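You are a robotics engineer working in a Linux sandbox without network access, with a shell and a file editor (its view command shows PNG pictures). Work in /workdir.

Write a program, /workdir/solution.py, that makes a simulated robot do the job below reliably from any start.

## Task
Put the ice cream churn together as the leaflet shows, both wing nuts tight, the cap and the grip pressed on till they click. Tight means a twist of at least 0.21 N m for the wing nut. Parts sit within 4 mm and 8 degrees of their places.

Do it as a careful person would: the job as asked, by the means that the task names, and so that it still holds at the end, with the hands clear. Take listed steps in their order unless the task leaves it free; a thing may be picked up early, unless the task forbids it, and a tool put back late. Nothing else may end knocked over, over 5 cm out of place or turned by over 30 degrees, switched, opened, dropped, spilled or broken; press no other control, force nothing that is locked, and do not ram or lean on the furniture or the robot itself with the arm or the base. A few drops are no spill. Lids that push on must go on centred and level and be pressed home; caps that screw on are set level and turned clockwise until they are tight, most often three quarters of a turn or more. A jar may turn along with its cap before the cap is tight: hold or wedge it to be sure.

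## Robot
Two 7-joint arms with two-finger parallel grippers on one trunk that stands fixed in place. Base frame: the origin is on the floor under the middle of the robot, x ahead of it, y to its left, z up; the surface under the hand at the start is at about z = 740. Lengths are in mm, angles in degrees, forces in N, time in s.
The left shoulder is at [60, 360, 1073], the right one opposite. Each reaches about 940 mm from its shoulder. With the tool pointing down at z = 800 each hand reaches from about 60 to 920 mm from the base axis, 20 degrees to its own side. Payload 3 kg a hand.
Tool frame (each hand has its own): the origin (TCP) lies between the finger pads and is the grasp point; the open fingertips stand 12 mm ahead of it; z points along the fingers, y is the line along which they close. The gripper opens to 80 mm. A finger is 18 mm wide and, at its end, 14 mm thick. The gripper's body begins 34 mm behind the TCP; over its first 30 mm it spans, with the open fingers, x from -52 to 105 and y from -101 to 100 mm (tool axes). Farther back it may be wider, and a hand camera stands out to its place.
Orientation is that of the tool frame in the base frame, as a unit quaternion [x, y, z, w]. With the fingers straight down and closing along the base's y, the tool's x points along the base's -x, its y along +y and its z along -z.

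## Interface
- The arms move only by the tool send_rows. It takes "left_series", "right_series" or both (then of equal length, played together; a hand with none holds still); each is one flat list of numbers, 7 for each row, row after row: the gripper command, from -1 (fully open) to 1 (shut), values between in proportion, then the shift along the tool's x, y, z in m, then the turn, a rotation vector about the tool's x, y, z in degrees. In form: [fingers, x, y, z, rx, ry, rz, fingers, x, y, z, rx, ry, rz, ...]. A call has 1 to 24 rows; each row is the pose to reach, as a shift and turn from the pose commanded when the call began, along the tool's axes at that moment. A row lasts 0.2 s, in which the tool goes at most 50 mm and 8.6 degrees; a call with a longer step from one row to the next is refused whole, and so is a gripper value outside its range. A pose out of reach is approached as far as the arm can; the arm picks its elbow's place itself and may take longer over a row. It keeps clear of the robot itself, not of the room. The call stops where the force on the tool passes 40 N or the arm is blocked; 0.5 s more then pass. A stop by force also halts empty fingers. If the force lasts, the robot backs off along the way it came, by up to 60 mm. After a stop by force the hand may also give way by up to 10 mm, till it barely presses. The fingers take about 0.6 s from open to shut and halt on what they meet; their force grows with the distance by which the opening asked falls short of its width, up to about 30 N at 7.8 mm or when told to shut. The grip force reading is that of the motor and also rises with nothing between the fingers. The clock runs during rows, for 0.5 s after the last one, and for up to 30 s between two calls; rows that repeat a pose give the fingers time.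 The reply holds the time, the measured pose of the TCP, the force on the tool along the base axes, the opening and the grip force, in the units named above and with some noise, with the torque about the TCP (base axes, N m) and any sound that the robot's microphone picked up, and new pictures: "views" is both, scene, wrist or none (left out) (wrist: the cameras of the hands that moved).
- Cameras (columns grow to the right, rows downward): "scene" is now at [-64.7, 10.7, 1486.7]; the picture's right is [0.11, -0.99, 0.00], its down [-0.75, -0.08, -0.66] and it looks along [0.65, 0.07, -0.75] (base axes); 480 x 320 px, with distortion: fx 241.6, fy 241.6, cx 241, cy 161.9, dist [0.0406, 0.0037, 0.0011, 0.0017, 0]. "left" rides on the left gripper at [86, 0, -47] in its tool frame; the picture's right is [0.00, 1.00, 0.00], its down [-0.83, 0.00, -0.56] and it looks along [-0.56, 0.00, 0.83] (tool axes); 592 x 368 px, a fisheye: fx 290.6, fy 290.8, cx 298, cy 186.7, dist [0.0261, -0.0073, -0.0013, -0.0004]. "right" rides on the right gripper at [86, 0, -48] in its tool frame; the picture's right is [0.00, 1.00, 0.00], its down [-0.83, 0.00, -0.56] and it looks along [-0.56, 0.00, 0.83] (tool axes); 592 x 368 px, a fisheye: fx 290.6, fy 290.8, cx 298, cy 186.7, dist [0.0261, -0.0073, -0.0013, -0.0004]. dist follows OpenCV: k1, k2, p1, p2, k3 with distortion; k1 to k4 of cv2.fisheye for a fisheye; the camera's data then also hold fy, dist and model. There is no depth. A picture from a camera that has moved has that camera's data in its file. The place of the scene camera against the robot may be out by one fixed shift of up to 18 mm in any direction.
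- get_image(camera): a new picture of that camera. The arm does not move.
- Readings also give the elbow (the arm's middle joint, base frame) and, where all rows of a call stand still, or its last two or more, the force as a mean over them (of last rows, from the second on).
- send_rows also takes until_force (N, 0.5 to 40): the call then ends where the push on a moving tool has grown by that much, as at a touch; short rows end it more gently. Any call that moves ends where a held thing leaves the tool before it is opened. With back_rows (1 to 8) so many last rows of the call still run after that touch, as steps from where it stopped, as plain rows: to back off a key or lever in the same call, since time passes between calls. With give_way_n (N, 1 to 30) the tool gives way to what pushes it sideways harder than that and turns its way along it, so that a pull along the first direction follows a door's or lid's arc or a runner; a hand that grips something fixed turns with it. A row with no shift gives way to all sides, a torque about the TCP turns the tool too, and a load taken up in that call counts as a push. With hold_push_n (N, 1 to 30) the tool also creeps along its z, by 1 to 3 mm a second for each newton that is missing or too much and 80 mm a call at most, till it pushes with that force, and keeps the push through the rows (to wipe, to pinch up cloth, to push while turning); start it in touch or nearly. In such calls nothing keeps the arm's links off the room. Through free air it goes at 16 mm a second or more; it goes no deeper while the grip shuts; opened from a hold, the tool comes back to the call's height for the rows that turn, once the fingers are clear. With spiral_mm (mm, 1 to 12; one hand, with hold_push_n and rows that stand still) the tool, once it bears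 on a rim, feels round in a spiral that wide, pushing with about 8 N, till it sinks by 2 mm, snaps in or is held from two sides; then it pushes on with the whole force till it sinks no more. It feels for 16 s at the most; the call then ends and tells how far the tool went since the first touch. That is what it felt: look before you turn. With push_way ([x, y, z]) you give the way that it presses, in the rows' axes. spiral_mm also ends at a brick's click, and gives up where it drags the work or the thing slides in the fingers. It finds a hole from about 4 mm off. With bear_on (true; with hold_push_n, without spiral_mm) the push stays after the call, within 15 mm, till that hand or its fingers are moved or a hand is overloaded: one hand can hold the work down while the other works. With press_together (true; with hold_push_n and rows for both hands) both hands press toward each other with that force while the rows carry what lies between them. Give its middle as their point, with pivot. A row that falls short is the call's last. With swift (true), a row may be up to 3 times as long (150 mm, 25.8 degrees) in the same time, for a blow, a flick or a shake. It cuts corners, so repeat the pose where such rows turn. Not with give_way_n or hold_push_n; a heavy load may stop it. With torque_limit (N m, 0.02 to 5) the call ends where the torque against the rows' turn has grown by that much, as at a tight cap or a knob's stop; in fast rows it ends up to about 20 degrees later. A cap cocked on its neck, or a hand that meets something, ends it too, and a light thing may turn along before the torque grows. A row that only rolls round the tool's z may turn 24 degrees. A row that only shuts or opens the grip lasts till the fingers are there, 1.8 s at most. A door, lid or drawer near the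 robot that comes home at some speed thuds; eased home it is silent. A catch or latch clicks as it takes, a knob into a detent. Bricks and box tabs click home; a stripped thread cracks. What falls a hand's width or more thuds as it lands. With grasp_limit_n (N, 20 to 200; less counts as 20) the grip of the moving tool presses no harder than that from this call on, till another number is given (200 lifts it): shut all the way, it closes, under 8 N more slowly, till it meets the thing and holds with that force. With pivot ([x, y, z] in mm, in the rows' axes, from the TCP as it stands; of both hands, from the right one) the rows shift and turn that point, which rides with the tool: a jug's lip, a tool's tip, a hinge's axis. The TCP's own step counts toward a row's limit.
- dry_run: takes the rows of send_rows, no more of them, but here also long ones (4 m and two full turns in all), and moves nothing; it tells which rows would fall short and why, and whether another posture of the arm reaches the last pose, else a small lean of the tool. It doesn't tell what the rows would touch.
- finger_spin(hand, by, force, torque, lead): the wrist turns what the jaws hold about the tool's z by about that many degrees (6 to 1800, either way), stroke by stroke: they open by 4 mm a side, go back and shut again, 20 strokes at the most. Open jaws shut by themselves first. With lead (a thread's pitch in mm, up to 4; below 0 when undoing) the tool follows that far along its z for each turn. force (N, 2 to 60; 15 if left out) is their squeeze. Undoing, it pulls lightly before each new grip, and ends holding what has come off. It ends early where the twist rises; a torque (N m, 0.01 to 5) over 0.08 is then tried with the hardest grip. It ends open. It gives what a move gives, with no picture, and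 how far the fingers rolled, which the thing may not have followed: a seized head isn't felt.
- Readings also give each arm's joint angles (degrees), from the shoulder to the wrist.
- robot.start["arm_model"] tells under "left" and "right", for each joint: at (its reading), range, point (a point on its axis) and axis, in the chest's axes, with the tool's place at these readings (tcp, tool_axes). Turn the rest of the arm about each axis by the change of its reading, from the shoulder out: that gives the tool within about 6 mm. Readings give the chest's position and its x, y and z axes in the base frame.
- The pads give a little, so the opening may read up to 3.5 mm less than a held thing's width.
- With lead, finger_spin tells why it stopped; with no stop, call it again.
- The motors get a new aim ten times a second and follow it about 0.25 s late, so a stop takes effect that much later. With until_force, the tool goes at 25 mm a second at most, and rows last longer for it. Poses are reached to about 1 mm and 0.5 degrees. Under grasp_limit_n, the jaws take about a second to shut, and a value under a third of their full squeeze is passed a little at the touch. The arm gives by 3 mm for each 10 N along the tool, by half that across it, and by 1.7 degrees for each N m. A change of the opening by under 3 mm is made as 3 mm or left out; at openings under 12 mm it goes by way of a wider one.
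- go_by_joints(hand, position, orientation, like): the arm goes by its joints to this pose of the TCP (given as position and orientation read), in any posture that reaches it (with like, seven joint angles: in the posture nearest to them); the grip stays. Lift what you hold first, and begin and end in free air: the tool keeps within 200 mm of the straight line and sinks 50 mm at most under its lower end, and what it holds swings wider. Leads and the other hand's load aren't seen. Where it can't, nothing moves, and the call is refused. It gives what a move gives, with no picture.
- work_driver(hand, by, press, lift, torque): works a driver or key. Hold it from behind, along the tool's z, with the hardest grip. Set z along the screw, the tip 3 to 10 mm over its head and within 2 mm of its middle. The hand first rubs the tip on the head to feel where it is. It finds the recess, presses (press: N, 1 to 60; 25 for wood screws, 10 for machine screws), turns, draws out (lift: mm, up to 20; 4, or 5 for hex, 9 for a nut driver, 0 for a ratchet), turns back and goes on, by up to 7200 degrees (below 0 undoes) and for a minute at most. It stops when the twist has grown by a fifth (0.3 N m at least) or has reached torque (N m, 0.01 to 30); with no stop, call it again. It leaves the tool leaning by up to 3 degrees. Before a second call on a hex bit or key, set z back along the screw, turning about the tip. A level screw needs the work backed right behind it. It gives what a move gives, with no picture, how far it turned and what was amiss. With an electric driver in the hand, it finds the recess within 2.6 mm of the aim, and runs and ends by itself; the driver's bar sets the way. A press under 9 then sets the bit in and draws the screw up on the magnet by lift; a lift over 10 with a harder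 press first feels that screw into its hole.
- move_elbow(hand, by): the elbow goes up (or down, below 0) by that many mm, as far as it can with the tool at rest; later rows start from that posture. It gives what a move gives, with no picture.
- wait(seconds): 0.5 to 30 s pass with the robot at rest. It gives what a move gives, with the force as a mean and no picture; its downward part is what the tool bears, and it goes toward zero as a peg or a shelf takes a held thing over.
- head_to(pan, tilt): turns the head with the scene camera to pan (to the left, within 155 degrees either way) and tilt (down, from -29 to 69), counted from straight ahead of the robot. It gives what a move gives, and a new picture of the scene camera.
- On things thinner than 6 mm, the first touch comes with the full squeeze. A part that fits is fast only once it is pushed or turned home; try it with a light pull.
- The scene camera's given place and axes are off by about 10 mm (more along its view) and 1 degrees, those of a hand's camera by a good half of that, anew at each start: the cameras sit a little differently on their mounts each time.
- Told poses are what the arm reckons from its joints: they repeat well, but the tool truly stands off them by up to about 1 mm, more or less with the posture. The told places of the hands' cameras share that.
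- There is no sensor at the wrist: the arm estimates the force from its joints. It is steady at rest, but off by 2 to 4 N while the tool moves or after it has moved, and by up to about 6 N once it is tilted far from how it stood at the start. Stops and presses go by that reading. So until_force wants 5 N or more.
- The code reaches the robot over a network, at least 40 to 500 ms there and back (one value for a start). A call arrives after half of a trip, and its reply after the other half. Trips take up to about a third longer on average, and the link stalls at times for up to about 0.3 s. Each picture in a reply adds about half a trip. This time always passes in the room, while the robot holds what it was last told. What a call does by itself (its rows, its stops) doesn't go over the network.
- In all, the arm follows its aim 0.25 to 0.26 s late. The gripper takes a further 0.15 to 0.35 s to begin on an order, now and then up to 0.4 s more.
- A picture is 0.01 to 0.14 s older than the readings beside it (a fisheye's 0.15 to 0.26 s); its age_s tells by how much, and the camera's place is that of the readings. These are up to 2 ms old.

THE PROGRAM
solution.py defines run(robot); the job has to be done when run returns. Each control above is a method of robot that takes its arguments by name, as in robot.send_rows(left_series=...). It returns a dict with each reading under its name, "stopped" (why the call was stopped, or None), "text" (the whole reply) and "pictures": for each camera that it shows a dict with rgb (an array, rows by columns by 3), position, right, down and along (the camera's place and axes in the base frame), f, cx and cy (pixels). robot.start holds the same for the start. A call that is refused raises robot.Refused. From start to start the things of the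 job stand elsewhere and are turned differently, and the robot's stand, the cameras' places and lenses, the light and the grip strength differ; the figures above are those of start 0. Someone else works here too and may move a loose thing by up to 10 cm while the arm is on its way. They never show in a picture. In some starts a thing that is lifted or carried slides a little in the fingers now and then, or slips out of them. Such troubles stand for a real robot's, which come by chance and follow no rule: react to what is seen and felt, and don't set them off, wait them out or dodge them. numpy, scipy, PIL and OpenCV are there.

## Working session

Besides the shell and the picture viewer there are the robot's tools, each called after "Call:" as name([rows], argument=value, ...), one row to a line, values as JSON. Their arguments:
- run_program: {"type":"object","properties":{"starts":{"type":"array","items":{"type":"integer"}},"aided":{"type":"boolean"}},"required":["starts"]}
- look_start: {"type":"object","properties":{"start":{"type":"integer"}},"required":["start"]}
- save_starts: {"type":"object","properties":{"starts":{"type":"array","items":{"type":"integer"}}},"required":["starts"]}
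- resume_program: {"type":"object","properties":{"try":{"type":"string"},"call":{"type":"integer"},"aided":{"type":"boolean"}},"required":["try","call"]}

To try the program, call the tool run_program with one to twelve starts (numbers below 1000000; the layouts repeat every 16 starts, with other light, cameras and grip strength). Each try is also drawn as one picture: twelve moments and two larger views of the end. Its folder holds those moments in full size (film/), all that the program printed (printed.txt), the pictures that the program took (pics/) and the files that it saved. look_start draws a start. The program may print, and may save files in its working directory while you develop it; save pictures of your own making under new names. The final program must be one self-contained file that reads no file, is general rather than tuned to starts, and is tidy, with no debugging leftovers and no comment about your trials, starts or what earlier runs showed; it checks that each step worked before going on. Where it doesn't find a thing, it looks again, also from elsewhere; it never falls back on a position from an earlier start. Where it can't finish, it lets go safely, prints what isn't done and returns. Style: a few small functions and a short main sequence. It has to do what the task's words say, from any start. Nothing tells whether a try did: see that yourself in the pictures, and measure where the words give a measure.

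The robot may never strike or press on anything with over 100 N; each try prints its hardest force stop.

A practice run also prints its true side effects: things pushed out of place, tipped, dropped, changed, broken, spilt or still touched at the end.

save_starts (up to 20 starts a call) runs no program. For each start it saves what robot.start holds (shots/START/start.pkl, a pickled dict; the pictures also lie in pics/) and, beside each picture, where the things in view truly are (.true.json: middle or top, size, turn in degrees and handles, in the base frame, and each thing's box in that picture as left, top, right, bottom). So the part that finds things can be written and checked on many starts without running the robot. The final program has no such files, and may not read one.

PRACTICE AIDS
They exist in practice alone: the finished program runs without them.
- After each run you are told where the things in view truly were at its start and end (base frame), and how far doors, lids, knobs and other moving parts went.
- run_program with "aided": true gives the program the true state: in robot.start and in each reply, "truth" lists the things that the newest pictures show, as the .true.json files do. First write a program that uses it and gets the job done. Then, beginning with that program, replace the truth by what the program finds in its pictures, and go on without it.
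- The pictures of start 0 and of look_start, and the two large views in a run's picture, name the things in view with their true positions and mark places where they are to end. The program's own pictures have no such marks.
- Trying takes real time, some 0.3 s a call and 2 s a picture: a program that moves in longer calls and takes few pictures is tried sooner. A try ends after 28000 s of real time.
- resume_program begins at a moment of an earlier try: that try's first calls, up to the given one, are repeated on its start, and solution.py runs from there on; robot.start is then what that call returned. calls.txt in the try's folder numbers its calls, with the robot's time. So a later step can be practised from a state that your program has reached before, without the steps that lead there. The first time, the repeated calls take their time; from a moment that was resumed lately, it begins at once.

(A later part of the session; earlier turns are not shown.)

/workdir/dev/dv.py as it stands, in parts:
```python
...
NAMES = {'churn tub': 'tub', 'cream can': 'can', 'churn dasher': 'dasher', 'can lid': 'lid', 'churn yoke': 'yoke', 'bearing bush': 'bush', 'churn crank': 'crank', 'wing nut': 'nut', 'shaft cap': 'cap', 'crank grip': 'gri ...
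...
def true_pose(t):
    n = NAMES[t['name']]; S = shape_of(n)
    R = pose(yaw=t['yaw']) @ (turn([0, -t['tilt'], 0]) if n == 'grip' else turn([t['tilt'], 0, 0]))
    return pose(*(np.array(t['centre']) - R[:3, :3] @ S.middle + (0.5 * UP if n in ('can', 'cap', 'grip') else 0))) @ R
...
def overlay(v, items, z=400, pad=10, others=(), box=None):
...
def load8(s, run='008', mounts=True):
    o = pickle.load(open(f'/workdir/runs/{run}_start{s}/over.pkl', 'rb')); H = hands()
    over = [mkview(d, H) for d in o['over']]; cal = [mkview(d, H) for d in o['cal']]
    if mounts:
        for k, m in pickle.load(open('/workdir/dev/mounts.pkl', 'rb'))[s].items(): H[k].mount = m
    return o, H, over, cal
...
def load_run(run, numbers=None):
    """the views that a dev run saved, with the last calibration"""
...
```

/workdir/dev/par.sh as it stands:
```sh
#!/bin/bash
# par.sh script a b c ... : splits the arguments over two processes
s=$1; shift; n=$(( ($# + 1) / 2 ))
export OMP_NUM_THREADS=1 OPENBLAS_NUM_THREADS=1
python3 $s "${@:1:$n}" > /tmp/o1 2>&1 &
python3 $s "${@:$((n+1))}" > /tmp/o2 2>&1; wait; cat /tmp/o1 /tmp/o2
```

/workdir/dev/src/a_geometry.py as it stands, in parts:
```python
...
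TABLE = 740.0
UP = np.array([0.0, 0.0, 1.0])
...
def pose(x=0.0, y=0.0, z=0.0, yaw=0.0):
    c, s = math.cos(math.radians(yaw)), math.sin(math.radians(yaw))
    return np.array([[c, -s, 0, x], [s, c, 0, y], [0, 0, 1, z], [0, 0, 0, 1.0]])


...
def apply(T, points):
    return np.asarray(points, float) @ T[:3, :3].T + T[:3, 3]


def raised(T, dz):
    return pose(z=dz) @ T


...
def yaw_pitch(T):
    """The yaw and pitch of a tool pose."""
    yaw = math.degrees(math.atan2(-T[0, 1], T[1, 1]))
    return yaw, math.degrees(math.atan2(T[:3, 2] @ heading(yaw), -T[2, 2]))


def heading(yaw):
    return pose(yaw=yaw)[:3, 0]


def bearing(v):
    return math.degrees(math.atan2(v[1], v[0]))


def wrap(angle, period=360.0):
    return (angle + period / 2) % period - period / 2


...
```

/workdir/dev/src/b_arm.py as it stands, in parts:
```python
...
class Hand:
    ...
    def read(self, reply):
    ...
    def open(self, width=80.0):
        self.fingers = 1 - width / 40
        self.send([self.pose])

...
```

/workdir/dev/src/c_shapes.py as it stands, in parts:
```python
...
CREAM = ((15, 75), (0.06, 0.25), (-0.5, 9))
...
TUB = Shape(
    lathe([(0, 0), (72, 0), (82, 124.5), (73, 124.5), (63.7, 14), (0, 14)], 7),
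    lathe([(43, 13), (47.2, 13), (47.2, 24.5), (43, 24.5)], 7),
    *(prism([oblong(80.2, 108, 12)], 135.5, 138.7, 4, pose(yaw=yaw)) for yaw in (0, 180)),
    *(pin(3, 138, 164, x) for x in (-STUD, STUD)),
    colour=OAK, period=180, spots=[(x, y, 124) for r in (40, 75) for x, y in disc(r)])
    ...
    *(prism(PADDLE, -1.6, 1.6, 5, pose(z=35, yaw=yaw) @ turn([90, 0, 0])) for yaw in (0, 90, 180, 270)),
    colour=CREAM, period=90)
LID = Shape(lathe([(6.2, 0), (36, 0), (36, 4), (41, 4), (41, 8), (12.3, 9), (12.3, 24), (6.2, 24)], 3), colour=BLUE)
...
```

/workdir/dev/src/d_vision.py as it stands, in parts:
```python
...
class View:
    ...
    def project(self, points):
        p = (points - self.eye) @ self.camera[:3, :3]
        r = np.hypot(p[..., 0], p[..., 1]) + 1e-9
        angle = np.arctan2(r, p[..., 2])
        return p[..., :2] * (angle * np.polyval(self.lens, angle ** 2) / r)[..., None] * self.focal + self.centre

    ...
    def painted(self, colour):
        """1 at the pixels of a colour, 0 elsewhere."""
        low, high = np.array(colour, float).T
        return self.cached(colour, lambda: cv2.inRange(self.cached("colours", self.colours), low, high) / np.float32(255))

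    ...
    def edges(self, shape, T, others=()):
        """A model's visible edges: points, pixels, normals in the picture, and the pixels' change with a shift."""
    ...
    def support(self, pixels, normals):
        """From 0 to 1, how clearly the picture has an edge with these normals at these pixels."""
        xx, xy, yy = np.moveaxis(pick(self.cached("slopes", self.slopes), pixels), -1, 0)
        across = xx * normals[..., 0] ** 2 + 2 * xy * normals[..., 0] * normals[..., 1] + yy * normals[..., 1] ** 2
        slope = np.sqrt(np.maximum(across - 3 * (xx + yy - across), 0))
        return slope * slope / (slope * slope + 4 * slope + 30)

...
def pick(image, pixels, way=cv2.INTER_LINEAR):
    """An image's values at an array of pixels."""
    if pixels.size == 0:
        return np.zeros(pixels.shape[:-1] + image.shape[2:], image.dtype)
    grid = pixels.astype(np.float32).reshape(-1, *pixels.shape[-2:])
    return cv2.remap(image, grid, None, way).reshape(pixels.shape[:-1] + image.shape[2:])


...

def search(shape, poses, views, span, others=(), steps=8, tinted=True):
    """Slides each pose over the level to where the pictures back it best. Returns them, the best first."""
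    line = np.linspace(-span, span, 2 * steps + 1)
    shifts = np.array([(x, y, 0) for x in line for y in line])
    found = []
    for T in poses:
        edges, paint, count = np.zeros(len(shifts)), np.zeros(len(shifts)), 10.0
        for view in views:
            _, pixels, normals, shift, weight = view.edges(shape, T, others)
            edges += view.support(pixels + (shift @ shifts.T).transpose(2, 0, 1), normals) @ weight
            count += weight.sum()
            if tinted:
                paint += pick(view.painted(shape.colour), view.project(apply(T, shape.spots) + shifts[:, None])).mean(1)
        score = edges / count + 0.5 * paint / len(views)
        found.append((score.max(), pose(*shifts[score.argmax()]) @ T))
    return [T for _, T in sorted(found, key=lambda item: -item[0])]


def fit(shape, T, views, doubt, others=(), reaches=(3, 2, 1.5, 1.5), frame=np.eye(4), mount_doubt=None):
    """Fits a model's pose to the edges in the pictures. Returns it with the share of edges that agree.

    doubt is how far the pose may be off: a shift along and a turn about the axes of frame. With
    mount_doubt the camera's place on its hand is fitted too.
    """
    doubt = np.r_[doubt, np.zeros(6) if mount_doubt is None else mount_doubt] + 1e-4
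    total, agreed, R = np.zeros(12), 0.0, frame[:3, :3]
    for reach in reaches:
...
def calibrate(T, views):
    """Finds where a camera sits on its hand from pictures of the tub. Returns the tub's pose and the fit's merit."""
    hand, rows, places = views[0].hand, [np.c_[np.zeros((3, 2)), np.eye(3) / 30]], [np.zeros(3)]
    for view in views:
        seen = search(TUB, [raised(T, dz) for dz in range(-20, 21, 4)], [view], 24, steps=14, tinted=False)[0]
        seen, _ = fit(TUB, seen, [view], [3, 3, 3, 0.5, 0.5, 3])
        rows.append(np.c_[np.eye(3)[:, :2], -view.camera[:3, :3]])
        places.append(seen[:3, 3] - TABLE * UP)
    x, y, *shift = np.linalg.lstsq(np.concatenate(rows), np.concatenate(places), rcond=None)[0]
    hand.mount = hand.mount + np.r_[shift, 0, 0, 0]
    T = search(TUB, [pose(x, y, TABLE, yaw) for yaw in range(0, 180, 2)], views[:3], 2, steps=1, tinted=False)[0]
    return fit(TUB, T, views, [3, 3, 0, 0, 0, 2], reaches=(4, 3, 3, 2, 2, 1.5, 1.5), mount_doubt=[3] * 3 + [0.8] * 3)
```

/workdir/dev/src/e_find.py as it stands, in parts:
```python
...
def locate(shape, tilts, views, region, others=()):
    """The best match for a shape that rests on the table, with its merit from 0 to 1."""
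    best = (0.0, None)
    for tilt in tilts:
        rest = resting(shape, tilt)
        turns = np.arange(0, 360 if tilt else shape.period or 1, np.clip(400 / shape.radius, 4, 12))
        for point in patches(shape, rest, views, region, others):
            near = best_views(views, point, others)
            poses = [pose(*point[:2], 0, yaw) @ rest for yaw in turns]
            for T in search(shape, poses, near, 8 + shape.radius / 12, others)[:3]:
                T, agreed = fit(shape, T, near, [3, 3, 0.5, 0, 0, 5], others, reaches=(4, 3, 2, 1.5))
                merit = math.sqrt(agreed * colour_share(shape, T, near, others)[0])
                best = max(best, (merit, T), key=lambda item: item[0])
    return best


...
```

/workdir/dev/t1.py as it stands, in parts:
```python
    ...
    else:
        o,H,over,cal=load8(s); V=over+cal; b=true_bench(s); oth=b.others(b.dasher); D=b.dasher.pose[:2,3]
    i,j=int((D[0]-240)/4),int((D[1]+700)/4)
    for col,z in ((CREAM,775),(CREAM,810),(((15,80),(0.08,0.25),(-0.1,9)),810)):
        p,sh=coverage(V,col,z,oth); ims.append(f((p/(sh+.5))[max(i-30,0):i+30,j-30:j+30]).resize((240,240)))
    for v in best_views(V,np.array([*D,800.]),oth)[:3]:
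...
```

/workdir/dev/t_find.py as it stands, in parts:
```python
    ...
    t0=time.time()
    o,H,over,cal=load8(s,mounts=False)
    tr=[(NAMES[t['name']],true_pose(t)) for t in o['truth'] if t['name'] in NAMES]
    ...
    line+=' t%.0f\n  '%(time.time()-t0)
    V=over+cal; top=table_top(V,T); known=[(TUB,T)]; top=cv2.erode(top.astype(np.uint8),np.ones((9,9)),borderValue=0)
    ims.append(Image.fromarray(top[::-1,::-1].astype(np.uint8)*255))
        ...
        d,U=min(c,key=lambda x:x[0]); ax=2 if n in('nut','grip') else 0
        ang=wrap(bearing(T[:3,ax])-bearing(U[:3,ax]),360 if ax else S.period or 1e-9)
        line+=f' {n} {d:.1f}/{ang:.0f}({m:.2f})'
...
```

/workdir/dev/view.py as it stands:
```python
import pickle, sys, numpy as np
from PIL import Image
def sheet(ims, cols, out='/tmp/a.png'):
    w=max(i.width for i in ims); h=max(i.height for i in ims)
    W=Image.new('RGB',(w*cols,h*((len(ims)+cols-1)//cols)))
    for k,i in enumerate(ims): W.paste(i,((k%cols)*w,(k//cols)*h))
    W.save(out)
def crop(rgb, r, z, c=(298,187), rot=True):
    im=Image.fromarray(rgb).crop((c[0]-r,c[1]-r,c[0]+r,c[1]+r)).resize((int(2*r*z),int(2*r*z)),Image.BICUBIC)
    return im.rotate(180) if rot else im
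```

View /tmp/a.png

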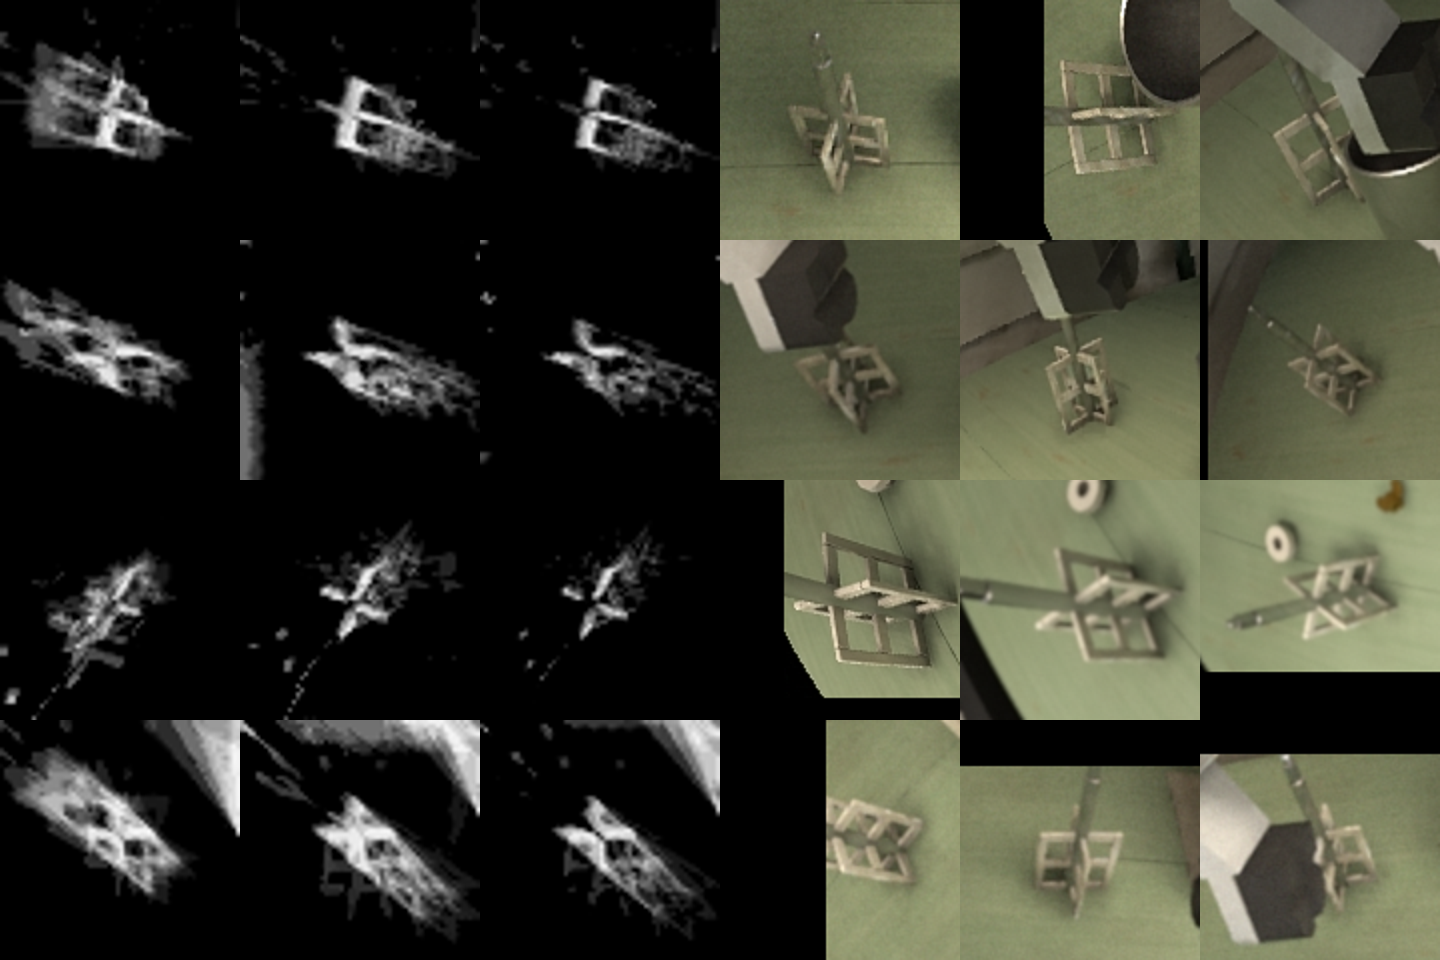

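```bash
cd /workdir/dev; python3 - <<'E'
s=open('src/d_vision.py').read()
a=s.index('def search('); b=s.index('def fit(')
s=s[:a]+'''def slide(poses, span, steps, score):
    """Slides each pose over the level to where it scores best. Returns them, the best first."""
    line = np.linspace(-span, span, 2 * steps + 1)
    shifts = np.array([(x, y, 0) for x in line for y in line])
    scores = [score(T, shifts) for T in poses]
    return [pose(*shifts[scores[i].argmax()]) @ poses[i] for i in np.argsort(-np.max(scores, axis=1))]


def match_colour(shape, poses, views, span, steps=8):
    def score(T, shifts):
        spots = apply(T, shape.spots) + shifts[:, None]
        return sum(pick(view.painted(shape.colour), view.project(spots)).mean(1) for view in views)
    return slide(poses, span, steps, score)


def match_edges(shape, poses, views, span, others=(), steps=8):
    def score(T, shifts):
        total, count = np.zeros(len(shifts)), 10.0
        for view in views:
            _, pixels, normals, shift, weight = view.edges(shape, T, others)
            total += view.support(pixels + (shift @ shifts.T).transpose(2, 0, 1), normals) @ weight
            count += weight.sum()
        return total / count
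    return slide(poses, span, steps, score)


'''+s[b:]
s=s.replace("seen = search(TUB, [raised(T, dz) for dz in range(-20, 21, 4)], [view], 24, steps=14, tinted=False)[0]","seen = match_edges(TUB, [raised(T, dz) for dz in range(-20, 21, 4)], [view], 24, steps=14)[0]")
s=s.replace("T = search(TUB, [pose(x, y, TABLE, yaw) for yaw in range(0, 180, 2)], views[:3], 2, steps=1, tinted=False)[0]","T = match_edges(TUB, [pose(x, y, TABLE, yaw) for yaw in range(0, 180, 2)], views[:3], 2, steps=1)[0]")
open('src/d_vision.py','w').write(s)
s=open('src/e_find.py').read()
s=s.replace('''            for T in search(shape, poses, near, 8 + shape.radius / 12, others)[:3]:
''','''            poses = match_colour(shape, poses, near, 4 + shape.radius / 3)[:8]
            for T in match_edges(shape, poses, near, 4, others)[:2]:
''')
open('src/e_find.py','w').write(s)
s=open('src/c_shapes.py').read()
s=s.replace('''    colour=CREAM, period=90)''','''    colour=CREAM, period=90,
    spots=[r * heading(yaw) + z * UP for yaw in (0, 90, 180, 270) for r in (11, 18, 25, 32) for z in (3, 35, 67)])''')
open('src/c_shapes.py','w').write(s)
s=open('t_find.py').read()
a=s.index("    o,H,over,cal=load8"); b=s.index("    V=over+cal")
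s=s[:a]+'''    o,H,over,cal=load8(s)
    tr=[(NAMES[t['name']],true_pose(t)) for t in o['truth'] if t['name'] in NAMES]
    T=[T for n,T in tr if n=='tub'][0]; line=f'{s}'
'''+s[b:]
s=s.replace("ang=wrap(bearing(T[:3,ax])-bearing(U[:3,ax]),360 if ax else S.period or 1e-9)","ang=wrap(bearing(T[:3,ax])-bearing(U[:3,ax]),360 if ax else S.period or 1e-9)+.01")
open('t_find.py','w').write(s)
E
./par.sh t_find.py 0 1 2 3 4 5 6 7 8 9 10 11
```

```text
0 lid 3.6/0(0.55) yoke 2.2/-0(0.86) crank 1.8/-0(0.81) can 2.5/0(0.76) nut 2.1/-1(0.77) nut 3.5/2(0.66) grip 1.5/0(0.81) bush 1.6/0(0.72) dasher 9.0/1(0.68) cap 2.3/0(0.70) t8
1 lid 1.4/0(0.64) yoke 1.7/-0(0.88) crank 1.5/0(0.77) can 1.5/0(0.77) nut 1.8/0(0.71) nut 1.2/6(0.67) grip 2.3/-1(0.83) bush 1.3/0(0.67) dasher 2.8/0(0.74) cap 2.4/0(0.69) t5
2 lid 1.9/0(0.59) yoke 1.1/0(0.87) crank 2.3/-0(0.76) can 1.5/0(0.70) nut 0.5/2(0.82) nut 1.4/-2(0.75) grip 0.7/-0(0.85) bush 1.4/0(0.74) dasher 230.0/-10(0.44) cap 1.7/0(0.73) t6
3 lid 1.9/0(0.64) yoke 1.0/-0(0.91) crank 0.7/0(0.81) can 2.0/0(0.79) nut 1.6/-2(0.77) nut 1.2/-0(0.76) grip 0.4/-0(0.86) bush 0.0/0(0.72) dasher 449.8/-37(0.38) cap 0.5/0(0.73) t5
4 lid 3.0/0(0.61) yoke 1.3/0(0.87) crank 1.6/1(0.73) can 2.5/0(0.65) nut 6.7/27(0.55) nut 1.3/1(0.50) grip 0.6/3(0.76) bush 1.1/0(0.70) dasher 1.0/2(0.66) cap 1.4/0(0.70) t7
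5 lid 0.5/0(0.63) yoke 3.0/-0(0.90) crank 4.0/1(0.83) can 3.2/0(0.76) nut 1.7/-2(0.81) nut 1.8/-0(0.79) grip 2.7/-0(0.87) bush 0.8/0(0.73) dasher 8.0/6(0.68) cap 2.1/0(0.80) t7
6 lid 1.2/0(0.50) yoke 1.7/-0(0.89) crank 0.5/-1(0.82) can 0.8/0(0.63) nut 1.7/-0(0.80) nut 2.1/-2(0.78) grip 2.1/0(0.79) bush 1.3/0(0.74) dasher 3.7/0(0.71) cap 1.3/0(0.80) t8
7 lid 0.9/0(0.62) yoke 1.7/-0(0.93) crank 1.7/0(0.80) can 1.5/0(0.77) nut 0.9/0(0.85) nut 0.9/0(0.84) grip 0.9/-1(0.81) bush 1.5/0(0.81) dasher 0.8/0(0.68) cap 0.8/0(0.85) t7
8 lid 4.1/0(0.70) yoke 0.6/0(0.87) crank 0.7/1(0.79) can 3.3/0(0.68) nut 2.0/-1(0.73) nut 1.6/-3(0.67) grip 1.1/0(0.82) bush 0.4/0(0.75) dasher 4.9/1(0.59) cap 0.4/0(0.83) t6
9 lid 0.7/0(0.65) yoke 1.5/-0(0.90) crank 0.7/-0(0.83) can 2.6/0(0.73) nut 0.4/-0(0.83) nut 1.2/-0(0.82) grip 0.6/1(0.86) bush 0.3/0(0.68) dasher 3.0/2(0.60) cap 1.2/0(0.80) t6
10 lid 829.9/0(0.58) yoke 2.0/-0(0.80) crank 2.3/5(0.60) can 1.4/0(0.64) nut 1.5/-2(0.73) nut 1.6/0(0.65) grip 4.2/13(0.68) bush 1.4/0(0.68) dasher 3.8/-1(0.66) cap 0.6/0(0.72) t5
11 lid 2.7/0(0.59) yoke 0.3/0(0.89) crank 0.6/1(0.83) can 2.7/0(0.74) nut 0.6/-1(0.80) nut 0.4/1(0.73) grip 1.2/-0(0.92) bush 0.4/0(0.75) dasher 2.3/1(0.62) cap 0.6/0(0.90) t6
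```

```bash
cd /workdir/dev; cat src/*.py z_log.py e7.py > ../solution.py
```

```text
(no output)
```

Call:
run_program(starts=[11,7])

```text
start 11: the program ran to its end; ended at 216 s after 131 calls; force stops 0; side effects: none; picture: runs/010_start11/film.png
truly, at the start (base frame, mm): churn tub middle [500.0, 122.0, 822.0], turned -4.0 degrees; cream can middle [585.0, 359.0, 792.0], turned -135.0 degrees; churn dasher middle [426.0, 281.0, 824.0], turned 160.0 degrees; can lid middle [419.0, 423.0, 752.0], turned -153.0 degrees; churn yoke middle [454.0, -241.0, 746.0], turned -142.0 degrees; bearing bush middle [513.0, -13.0, 750.0], turned -162.0 degrees; churn crank middle [672.0, -113.0, 759.0], turned 71.0 degrees; wing nut middle [604.0, -287.0, 746.0], turned 78.0 degrees; wing nut middle [680.0, 106.0, 746.0], turned 53.0 degrees; shaft cap middle [695.0, -41.0, 748.0], turned 49.0 degrees; crank grip middle [595.0, -97.0, 752.0], turned 167.0 degrees
truly, at the end (base frame, mm): churn tub middle [500.0, 122.0, 822.0], turned -4.0 degrees; cream can middle [585.0, 359.0, 792.0], turned -135.0 degrees; churn dasher middle [426.0, 281.0, 824.0], turned 160.0 degrees; can lid middle [419.0, 423.0, 752.0], turned -153.0 degrees; churn yoke middle [454.0, -241.0, 746.0], turned -142.0 degrees; bearing bush middle [513.0, -13.0, 750.0], turned -162.0 degrees; churn crank middle [672.0, -113.0, 759.0], turned 71.0 degrees; wing nut middle [604.0, -287.0, 746.0], turned 78.0 degrees; wing nut middle [680.0, 106.0, 746.0], turned 53.0 degrees; shaft cap middle [695.0, -41.0, 748.0], turned 49.0 degrees; crank grip middle [595.0, -97.0, 752.0], turned 167.0 degrees

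start 7: the program ran to its end; ended at 507 s after 193 calls; force stops 0; side effects: none; picture: runs/010_start7/film.png
truly, at the start (base frame, mm): churn tub middle [560.0, 122.0, 822.0], turned -177.0 degrees; cream can middle [700.0, 349.0, 792.0], turned 118.0 degrees; churn dasher middle [705.0, 480.0, 824.0], turned 21.0 degrees; can lid middle [355.0, 263.0, 752.0], turned -59.0 degrees; churn yoke middle [612.0, -139.0, 746.0], turned 173.0 degrees; bearing bush middle [444.0, 504.0, 750.0], turned -44.0 degrees; churn crank middle [369.0, 109.0, 759.0], turned -45.0 degrees; wing nut middle [771.0, -240.0, 746.0], turned 78.0 degrees; wing nut middle [657.0, -246.0, 746.0], turned -44.0 degrees; shaft cap middle [760.0, -72.0, 748.0], turned -19.0 degrees; crank grip middle [531.0, -19.0, 752.0], turned 3.0 degrees; rock salt packet middle [950.0, -320.0, 825.0], turned -99.0 degrees; leaflet middle [914.0, 69.0, 873.0], turned -94.0 degrees
truly, at the end (base frame, mm): churn tub middle [560.0, 122.0, 822.0], turned -177.0 degrees; cream can middle [700.0, 349.0, 792.0], turned 118.0 degrees; churn dasher middle [705.0, 480.0, 824.0], turned 21.0 degrees; can lid middle [355.0, 263.0, 752.0], turned -59.0 degrees; churn yoke middle [612.0, -139.0, 746.0], turned 173.0 degrees; bearing bush middle [444.0, 504.0, 750.0], turned -44.0 degrees; churn crank middle [369.0, 109.0, 759.0], turned -45.0 degrees; wing nut middle [771.0, -240.0, 746.0], turned 78.0 degrees; wing nut middle [657.0, -246.0, 746.0], turned -44.0 degrees; shaft cap middle [760.0, -72.0, 748.0], turned -19.0 degrees; crank grip middle [531.0, -19.0, 752.0], turned 3.0 degrees; leaflet middle [914.0, 69.0, 873.0], turned -94.0 degrees; rock salt packet middle [950.0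, -320.0, 825.0], turned -99.0 degrees
```

```bash
cd /workdir; cat runs/010_start11/log.txt | cut -c1-200; tail -22 runs/010_start7/log.txt | cut -c1-200; head -30 runs/010_start11/calls.txt | cut -c1-200 | tail -8
```

```text
74.4 CHECKPOINT survey real 72
74.4 tub [501.5 118.4 822. ] 175.68 0.0
74.4 lid [421.1 424.4 752.1] 1.01 0.0
74.4 yoke [ 451.4 -245.3  743.5] 37.44 0.0
74.4 crank [ 671.5 -117.9  758.5] 71.16 0.0
74.4 can [587.1 361.  792.4] 4.91 0.0
74.4 wing nut [ 602.6 -292.2  745.9] 78.21 100.0
74.4 wing nut [682.5 105.2 744.4] 52.65 100.0
74.4 grip [ 594.6 -100.3  752.3] 76.45 90.0
74.4 bush [513.7 -16.9 750.2] 0.02 0.0
74.4 dasher [427.6 280.  825. ] 69.94 0.0
74.4 cap [695.3 -45.9 747.9] -0.43 0.0
130.3 the left hand did not arrive (None)
130.3 lid [14, 15, 16, 17, 18, 19, 20]
131.5 the left hand did not arrive (None)
132.6 the left hand did not arrive (None)
133.8 the left hand did not arrive (None)
134.9 the left hand did not arrive (None)
136.0 the left hand did not arrive (None)
137.2 the left hand did not arrive (None)
141.4 the left hand did not arrive (None)
142.7 the left hand did not arrive (None)
146.9 the left hand did not arrive (None)
146.9 can []
149.1 the left hand did not arrive (None)
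151.4 the left hand did not arrive (None)
158.8 the left hand did not arrive (None)
158.8 wing nut []
159.8 the left hand did not arrive (None)
160.9 the left hand did not arrive (None)
162.1 the left hand did not arrive (None)
163.1 the left hand did not arrive (None)
164.2 the left hand did not arrive (None)
165.3 the left hand did not arrive (None)
168.1 the left hand did not arrive (None)
171.4 the left hand did not arrive (None)
171.4 dasher []
172.4 the left hand did not arrive (None)
173.4 the left hand did not arrive (None)
174.5 the left hand did not arrive (None)
175.4 the left hand did not arrive (None)
176.4 the left hand did not arrive (None)
177.4 the left hand did not arrive (None)
178.4 the left hand did not arrive (None)
179.4 the left hand did not arrive (None)
179.4 yoke []
180.4 the left hand did not arrive (None)
181.4 the left hand did not arrive (None)
182.4 the left hand did not arrive (None)
183.3 the left hand did not arrive (None)
184.3 the left hand did not arrive (None)
185.3 the left hand did not arrive (None)
186.3 the left hand did not arrive (None)
187.3 the left hand did not arrive (None)
187.3 crank []
188.2 the left hand did not arrive (None)
189.2 the left hand did not arrive (None)
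190.2 the left hand did not arrive (None)
191.2 the left hand did not arrive (None)
192.1 the left hand did not arrive (None)
193.1 the left hand did not arrive (None)
194.1 the left hand did not arrive (None)
195.0 the left hand did not arrive (None)
196.0 the left hand did not arrive (None)
196.0 wing nut []
196.9 the left hand did not arrive (None)
197.9 the left hand did not arrive (None)
198.9 the left hand did not arrive (None)
199.9 the left hand did not arrive (None)
200.8 the left hand did not arrive (None)
201.8 the left hand did not arrive (None)
202.8 the left hand did not arrive (None)
203.7 the left hand did not arrive (None)
204.7 the left hand did not arrive (None)
204.7 grip []
205.7 the left hand did not arrive (None)
206.6 the left hand did not arrive (None)
207.6 the left hand did not arrive (None)
208.6 the left hand did not arrive (None)
208.6 bush []
209.6 the left hand did not arrive (None)
210.6 the left hand did not arrive (None)
211.6 the left hand did not arrive (None)
212.5 the left hand did not arrive (None)
213.5 the left hand did not arrive (None)
214.5 the left hand did not arrive (None)
215.4 the left hand did not arrive (None)
216.4 the left hand did not arrive (None)
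216.4 cap []
216.4 CHECKPOINT end real 181
78.4 tub [560.2 121.1 822. ] 3.36 0.0
78.4 lid [353.  262.6 754.6] -0.27 0.0
78.4 yoke [ 612.  -141.1  744. ] 172.63 0.0
78.4 crank [367.  109.4 757.6] -44.41 0.0
78.4 can [700.5 349.8 793.2] 4.3 0.0
78.4 wing nut [ 656.7 -245.9  744.9] -42.03 100.0
78.4 wing nut [ 770.4 -240.2  745.1] 77.17 100.0
78.4 grip [530.5 -20.2 751.5] -87.98 90.0
78.4 bush [443.1 504.5 750.5] 1.67 0.0
78.4 dasher [705.1 481.4 826.2] 21.71 0.0
78.4 cap [759.7 -73.  747.8] 0.39 0.0
112.2 lid [14, 15, 16]
153.8 crank [17, 18, 19, 20, 21, 22]
199.8 can [23, 24, 25, 26, 27, 28, 29]
248.5 bush [30, 31, 32, 33, 34, 35, 36, 37]
295.1 dasher [38, 39, 40, 41, 42, 43, 44, 45]
351.3 yoke [46, 47, 48, 49, 50, 51, 52, 53, 54]
403.4 wing nut [55, 56, 57, 58, 59, 60, 61, 62, 63]
452.3 wing nut [64, 65, 66, 67, 68, 69, 70, 71]
482.4 grip [72, 73, 74, 75, 76]
506.9 cap [77, 78, 79, 80]
506.9 CHECKPOINT end real 407
23 55.5 s send_rows
24 59.1 s send_rows
25 60.0 s send_rows
26 65.2 s send_rows
27 66.2 s send_rows
28 69.8 s send_rows
29 70.7 s send_rows
30 73.5 s send_rows
```

```bash
cd /workdir/dev; cat > t1.py <<'E'
from dv import *
V,H,b=load_run('010_start11'); print([h.mount for h in H.values()], pickle.load(open('mounts.pkl','rb'))[11])
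for k in range(14,21): print(k,V[k].tool[:3,3],np.round(yaw_pitch(V[k].tool)))
h=H['right']; C=[V[k] for k in range(9,14)]
for v in C: print(v.tool[:3,3],np.round(yaw_pitch(v.tool)), v.d['pic']['age_s'])
T=V[14].poses[0]; ims=[overlay(v,[(TUB,T)],z=450) for v in C]
h.mount=np.zeros(6); T,a=calibrate(pose(505,118,740),C); print(T[:3,3],a,h.mount)
sheet(ims,3)
E
python3 t1.py
```

```text
[array([ 2.99,  0.99, -3.5 , -0.41, -0.03,  0.11]), array([ 2.66,  2.34, -4.62,  0.27,  0.64,  0.64])] {'left': array([ 3.06,  1.51, -3.41, -0.29, -0.04,  0.02]), 'right': array([ 5.15,  3.16, -4.38,  0.33,  1.05, -0.05])}
14 [464.1 432.2 817.3] [ 10. -34.]
15 [432.9 425.9 815.6] [10. -0.]
16 [422.  423.9 816.2] [-40.  10.]
17 [420.8 407.9 814. ] [-90.  -5.]
18 [420.9 434.6 814.8] [-90.  20.]
19 [420.9 424.2 816.6] [60. 10.]
20 [415.5 446.6 812.1] [105. -10.]
[498.1  91.5 985.9] [46. -0.] 0.224
[513.3  86.2 999.5] [-24.  -5.] 0.244
[ 493.7  105.  1000.2] [116.  -5.] 0.217
[ 468.5   59.8 1009.5] [46. 15.] 0.227
[ 541.2  134.5 1000.1] [ 46. -20.] 0.228
[499.33 121.43 740.  ] 0.7674866437724985 [ 5.86  3.23 -4.34  0.32  0.74  0.56]
```

View /tmp/a.png

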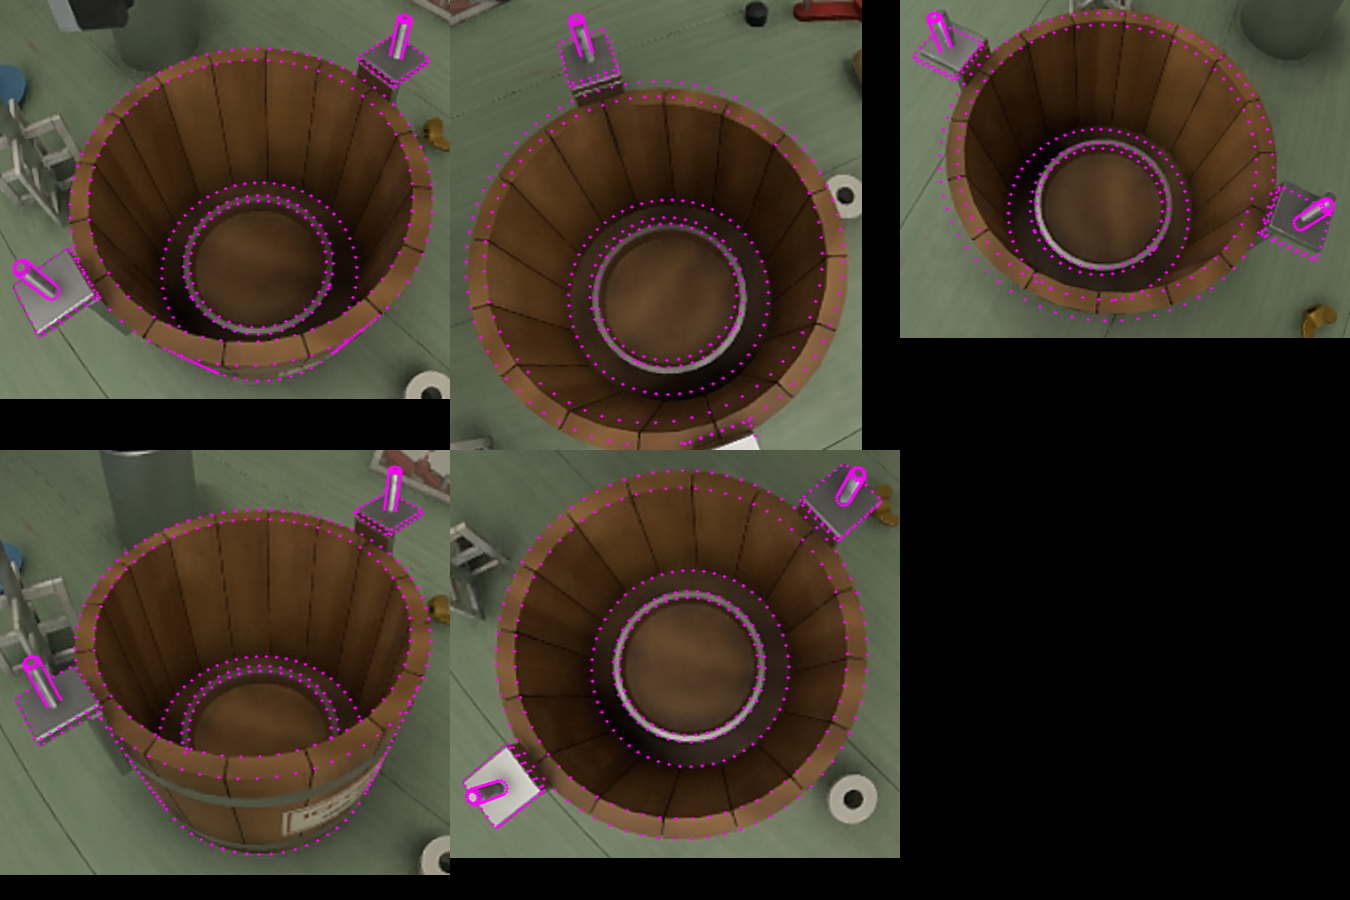

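View /workdir/runs/010_start11/film.png

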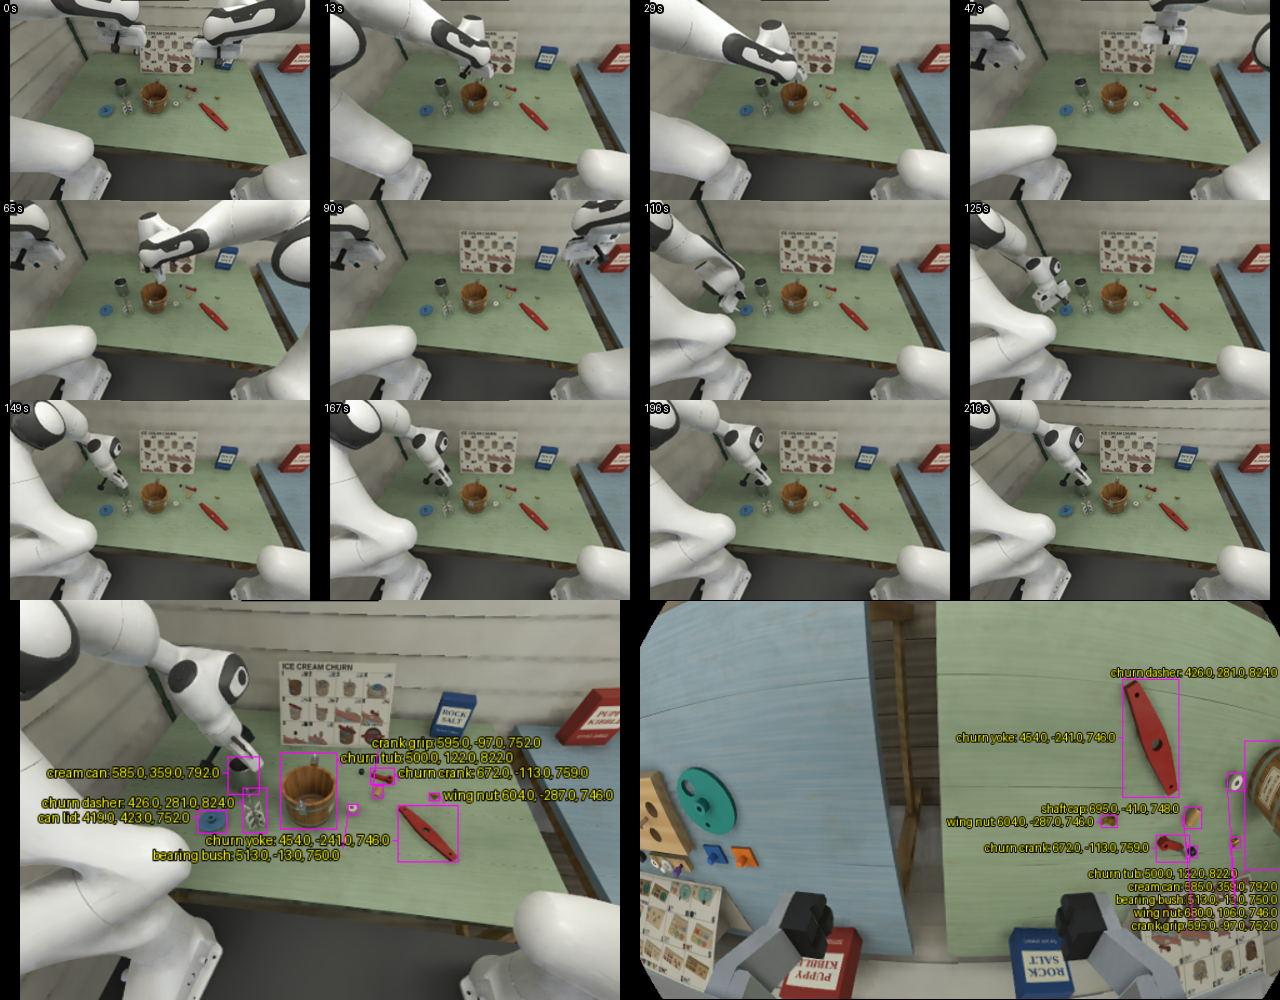

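```bash
cd /workdir/dev; ls; wc -l src/*.py
```

```text
dv.py
e1.py
e2.py
e3.py
e4.py
e5.py
e6.py
e7.py
lib0.py
m_parts.py
m_tub.py
mounts.pkl
par.sh
src
t1.py
t_cal.py
t_find.py
t_ik.py
t_map.py
t_plan.py
view.py
vis0.py
z_log.py
   89 src/a_geometry.py
  130 src/b_arm.py
  173 src/c_shapes.py
  224 src/d_vision.py
   83 src/e_find.py
  142 src/f_bench.py
  105 src/g_plan.py
   66 src/h_look.py
 1012 total
```

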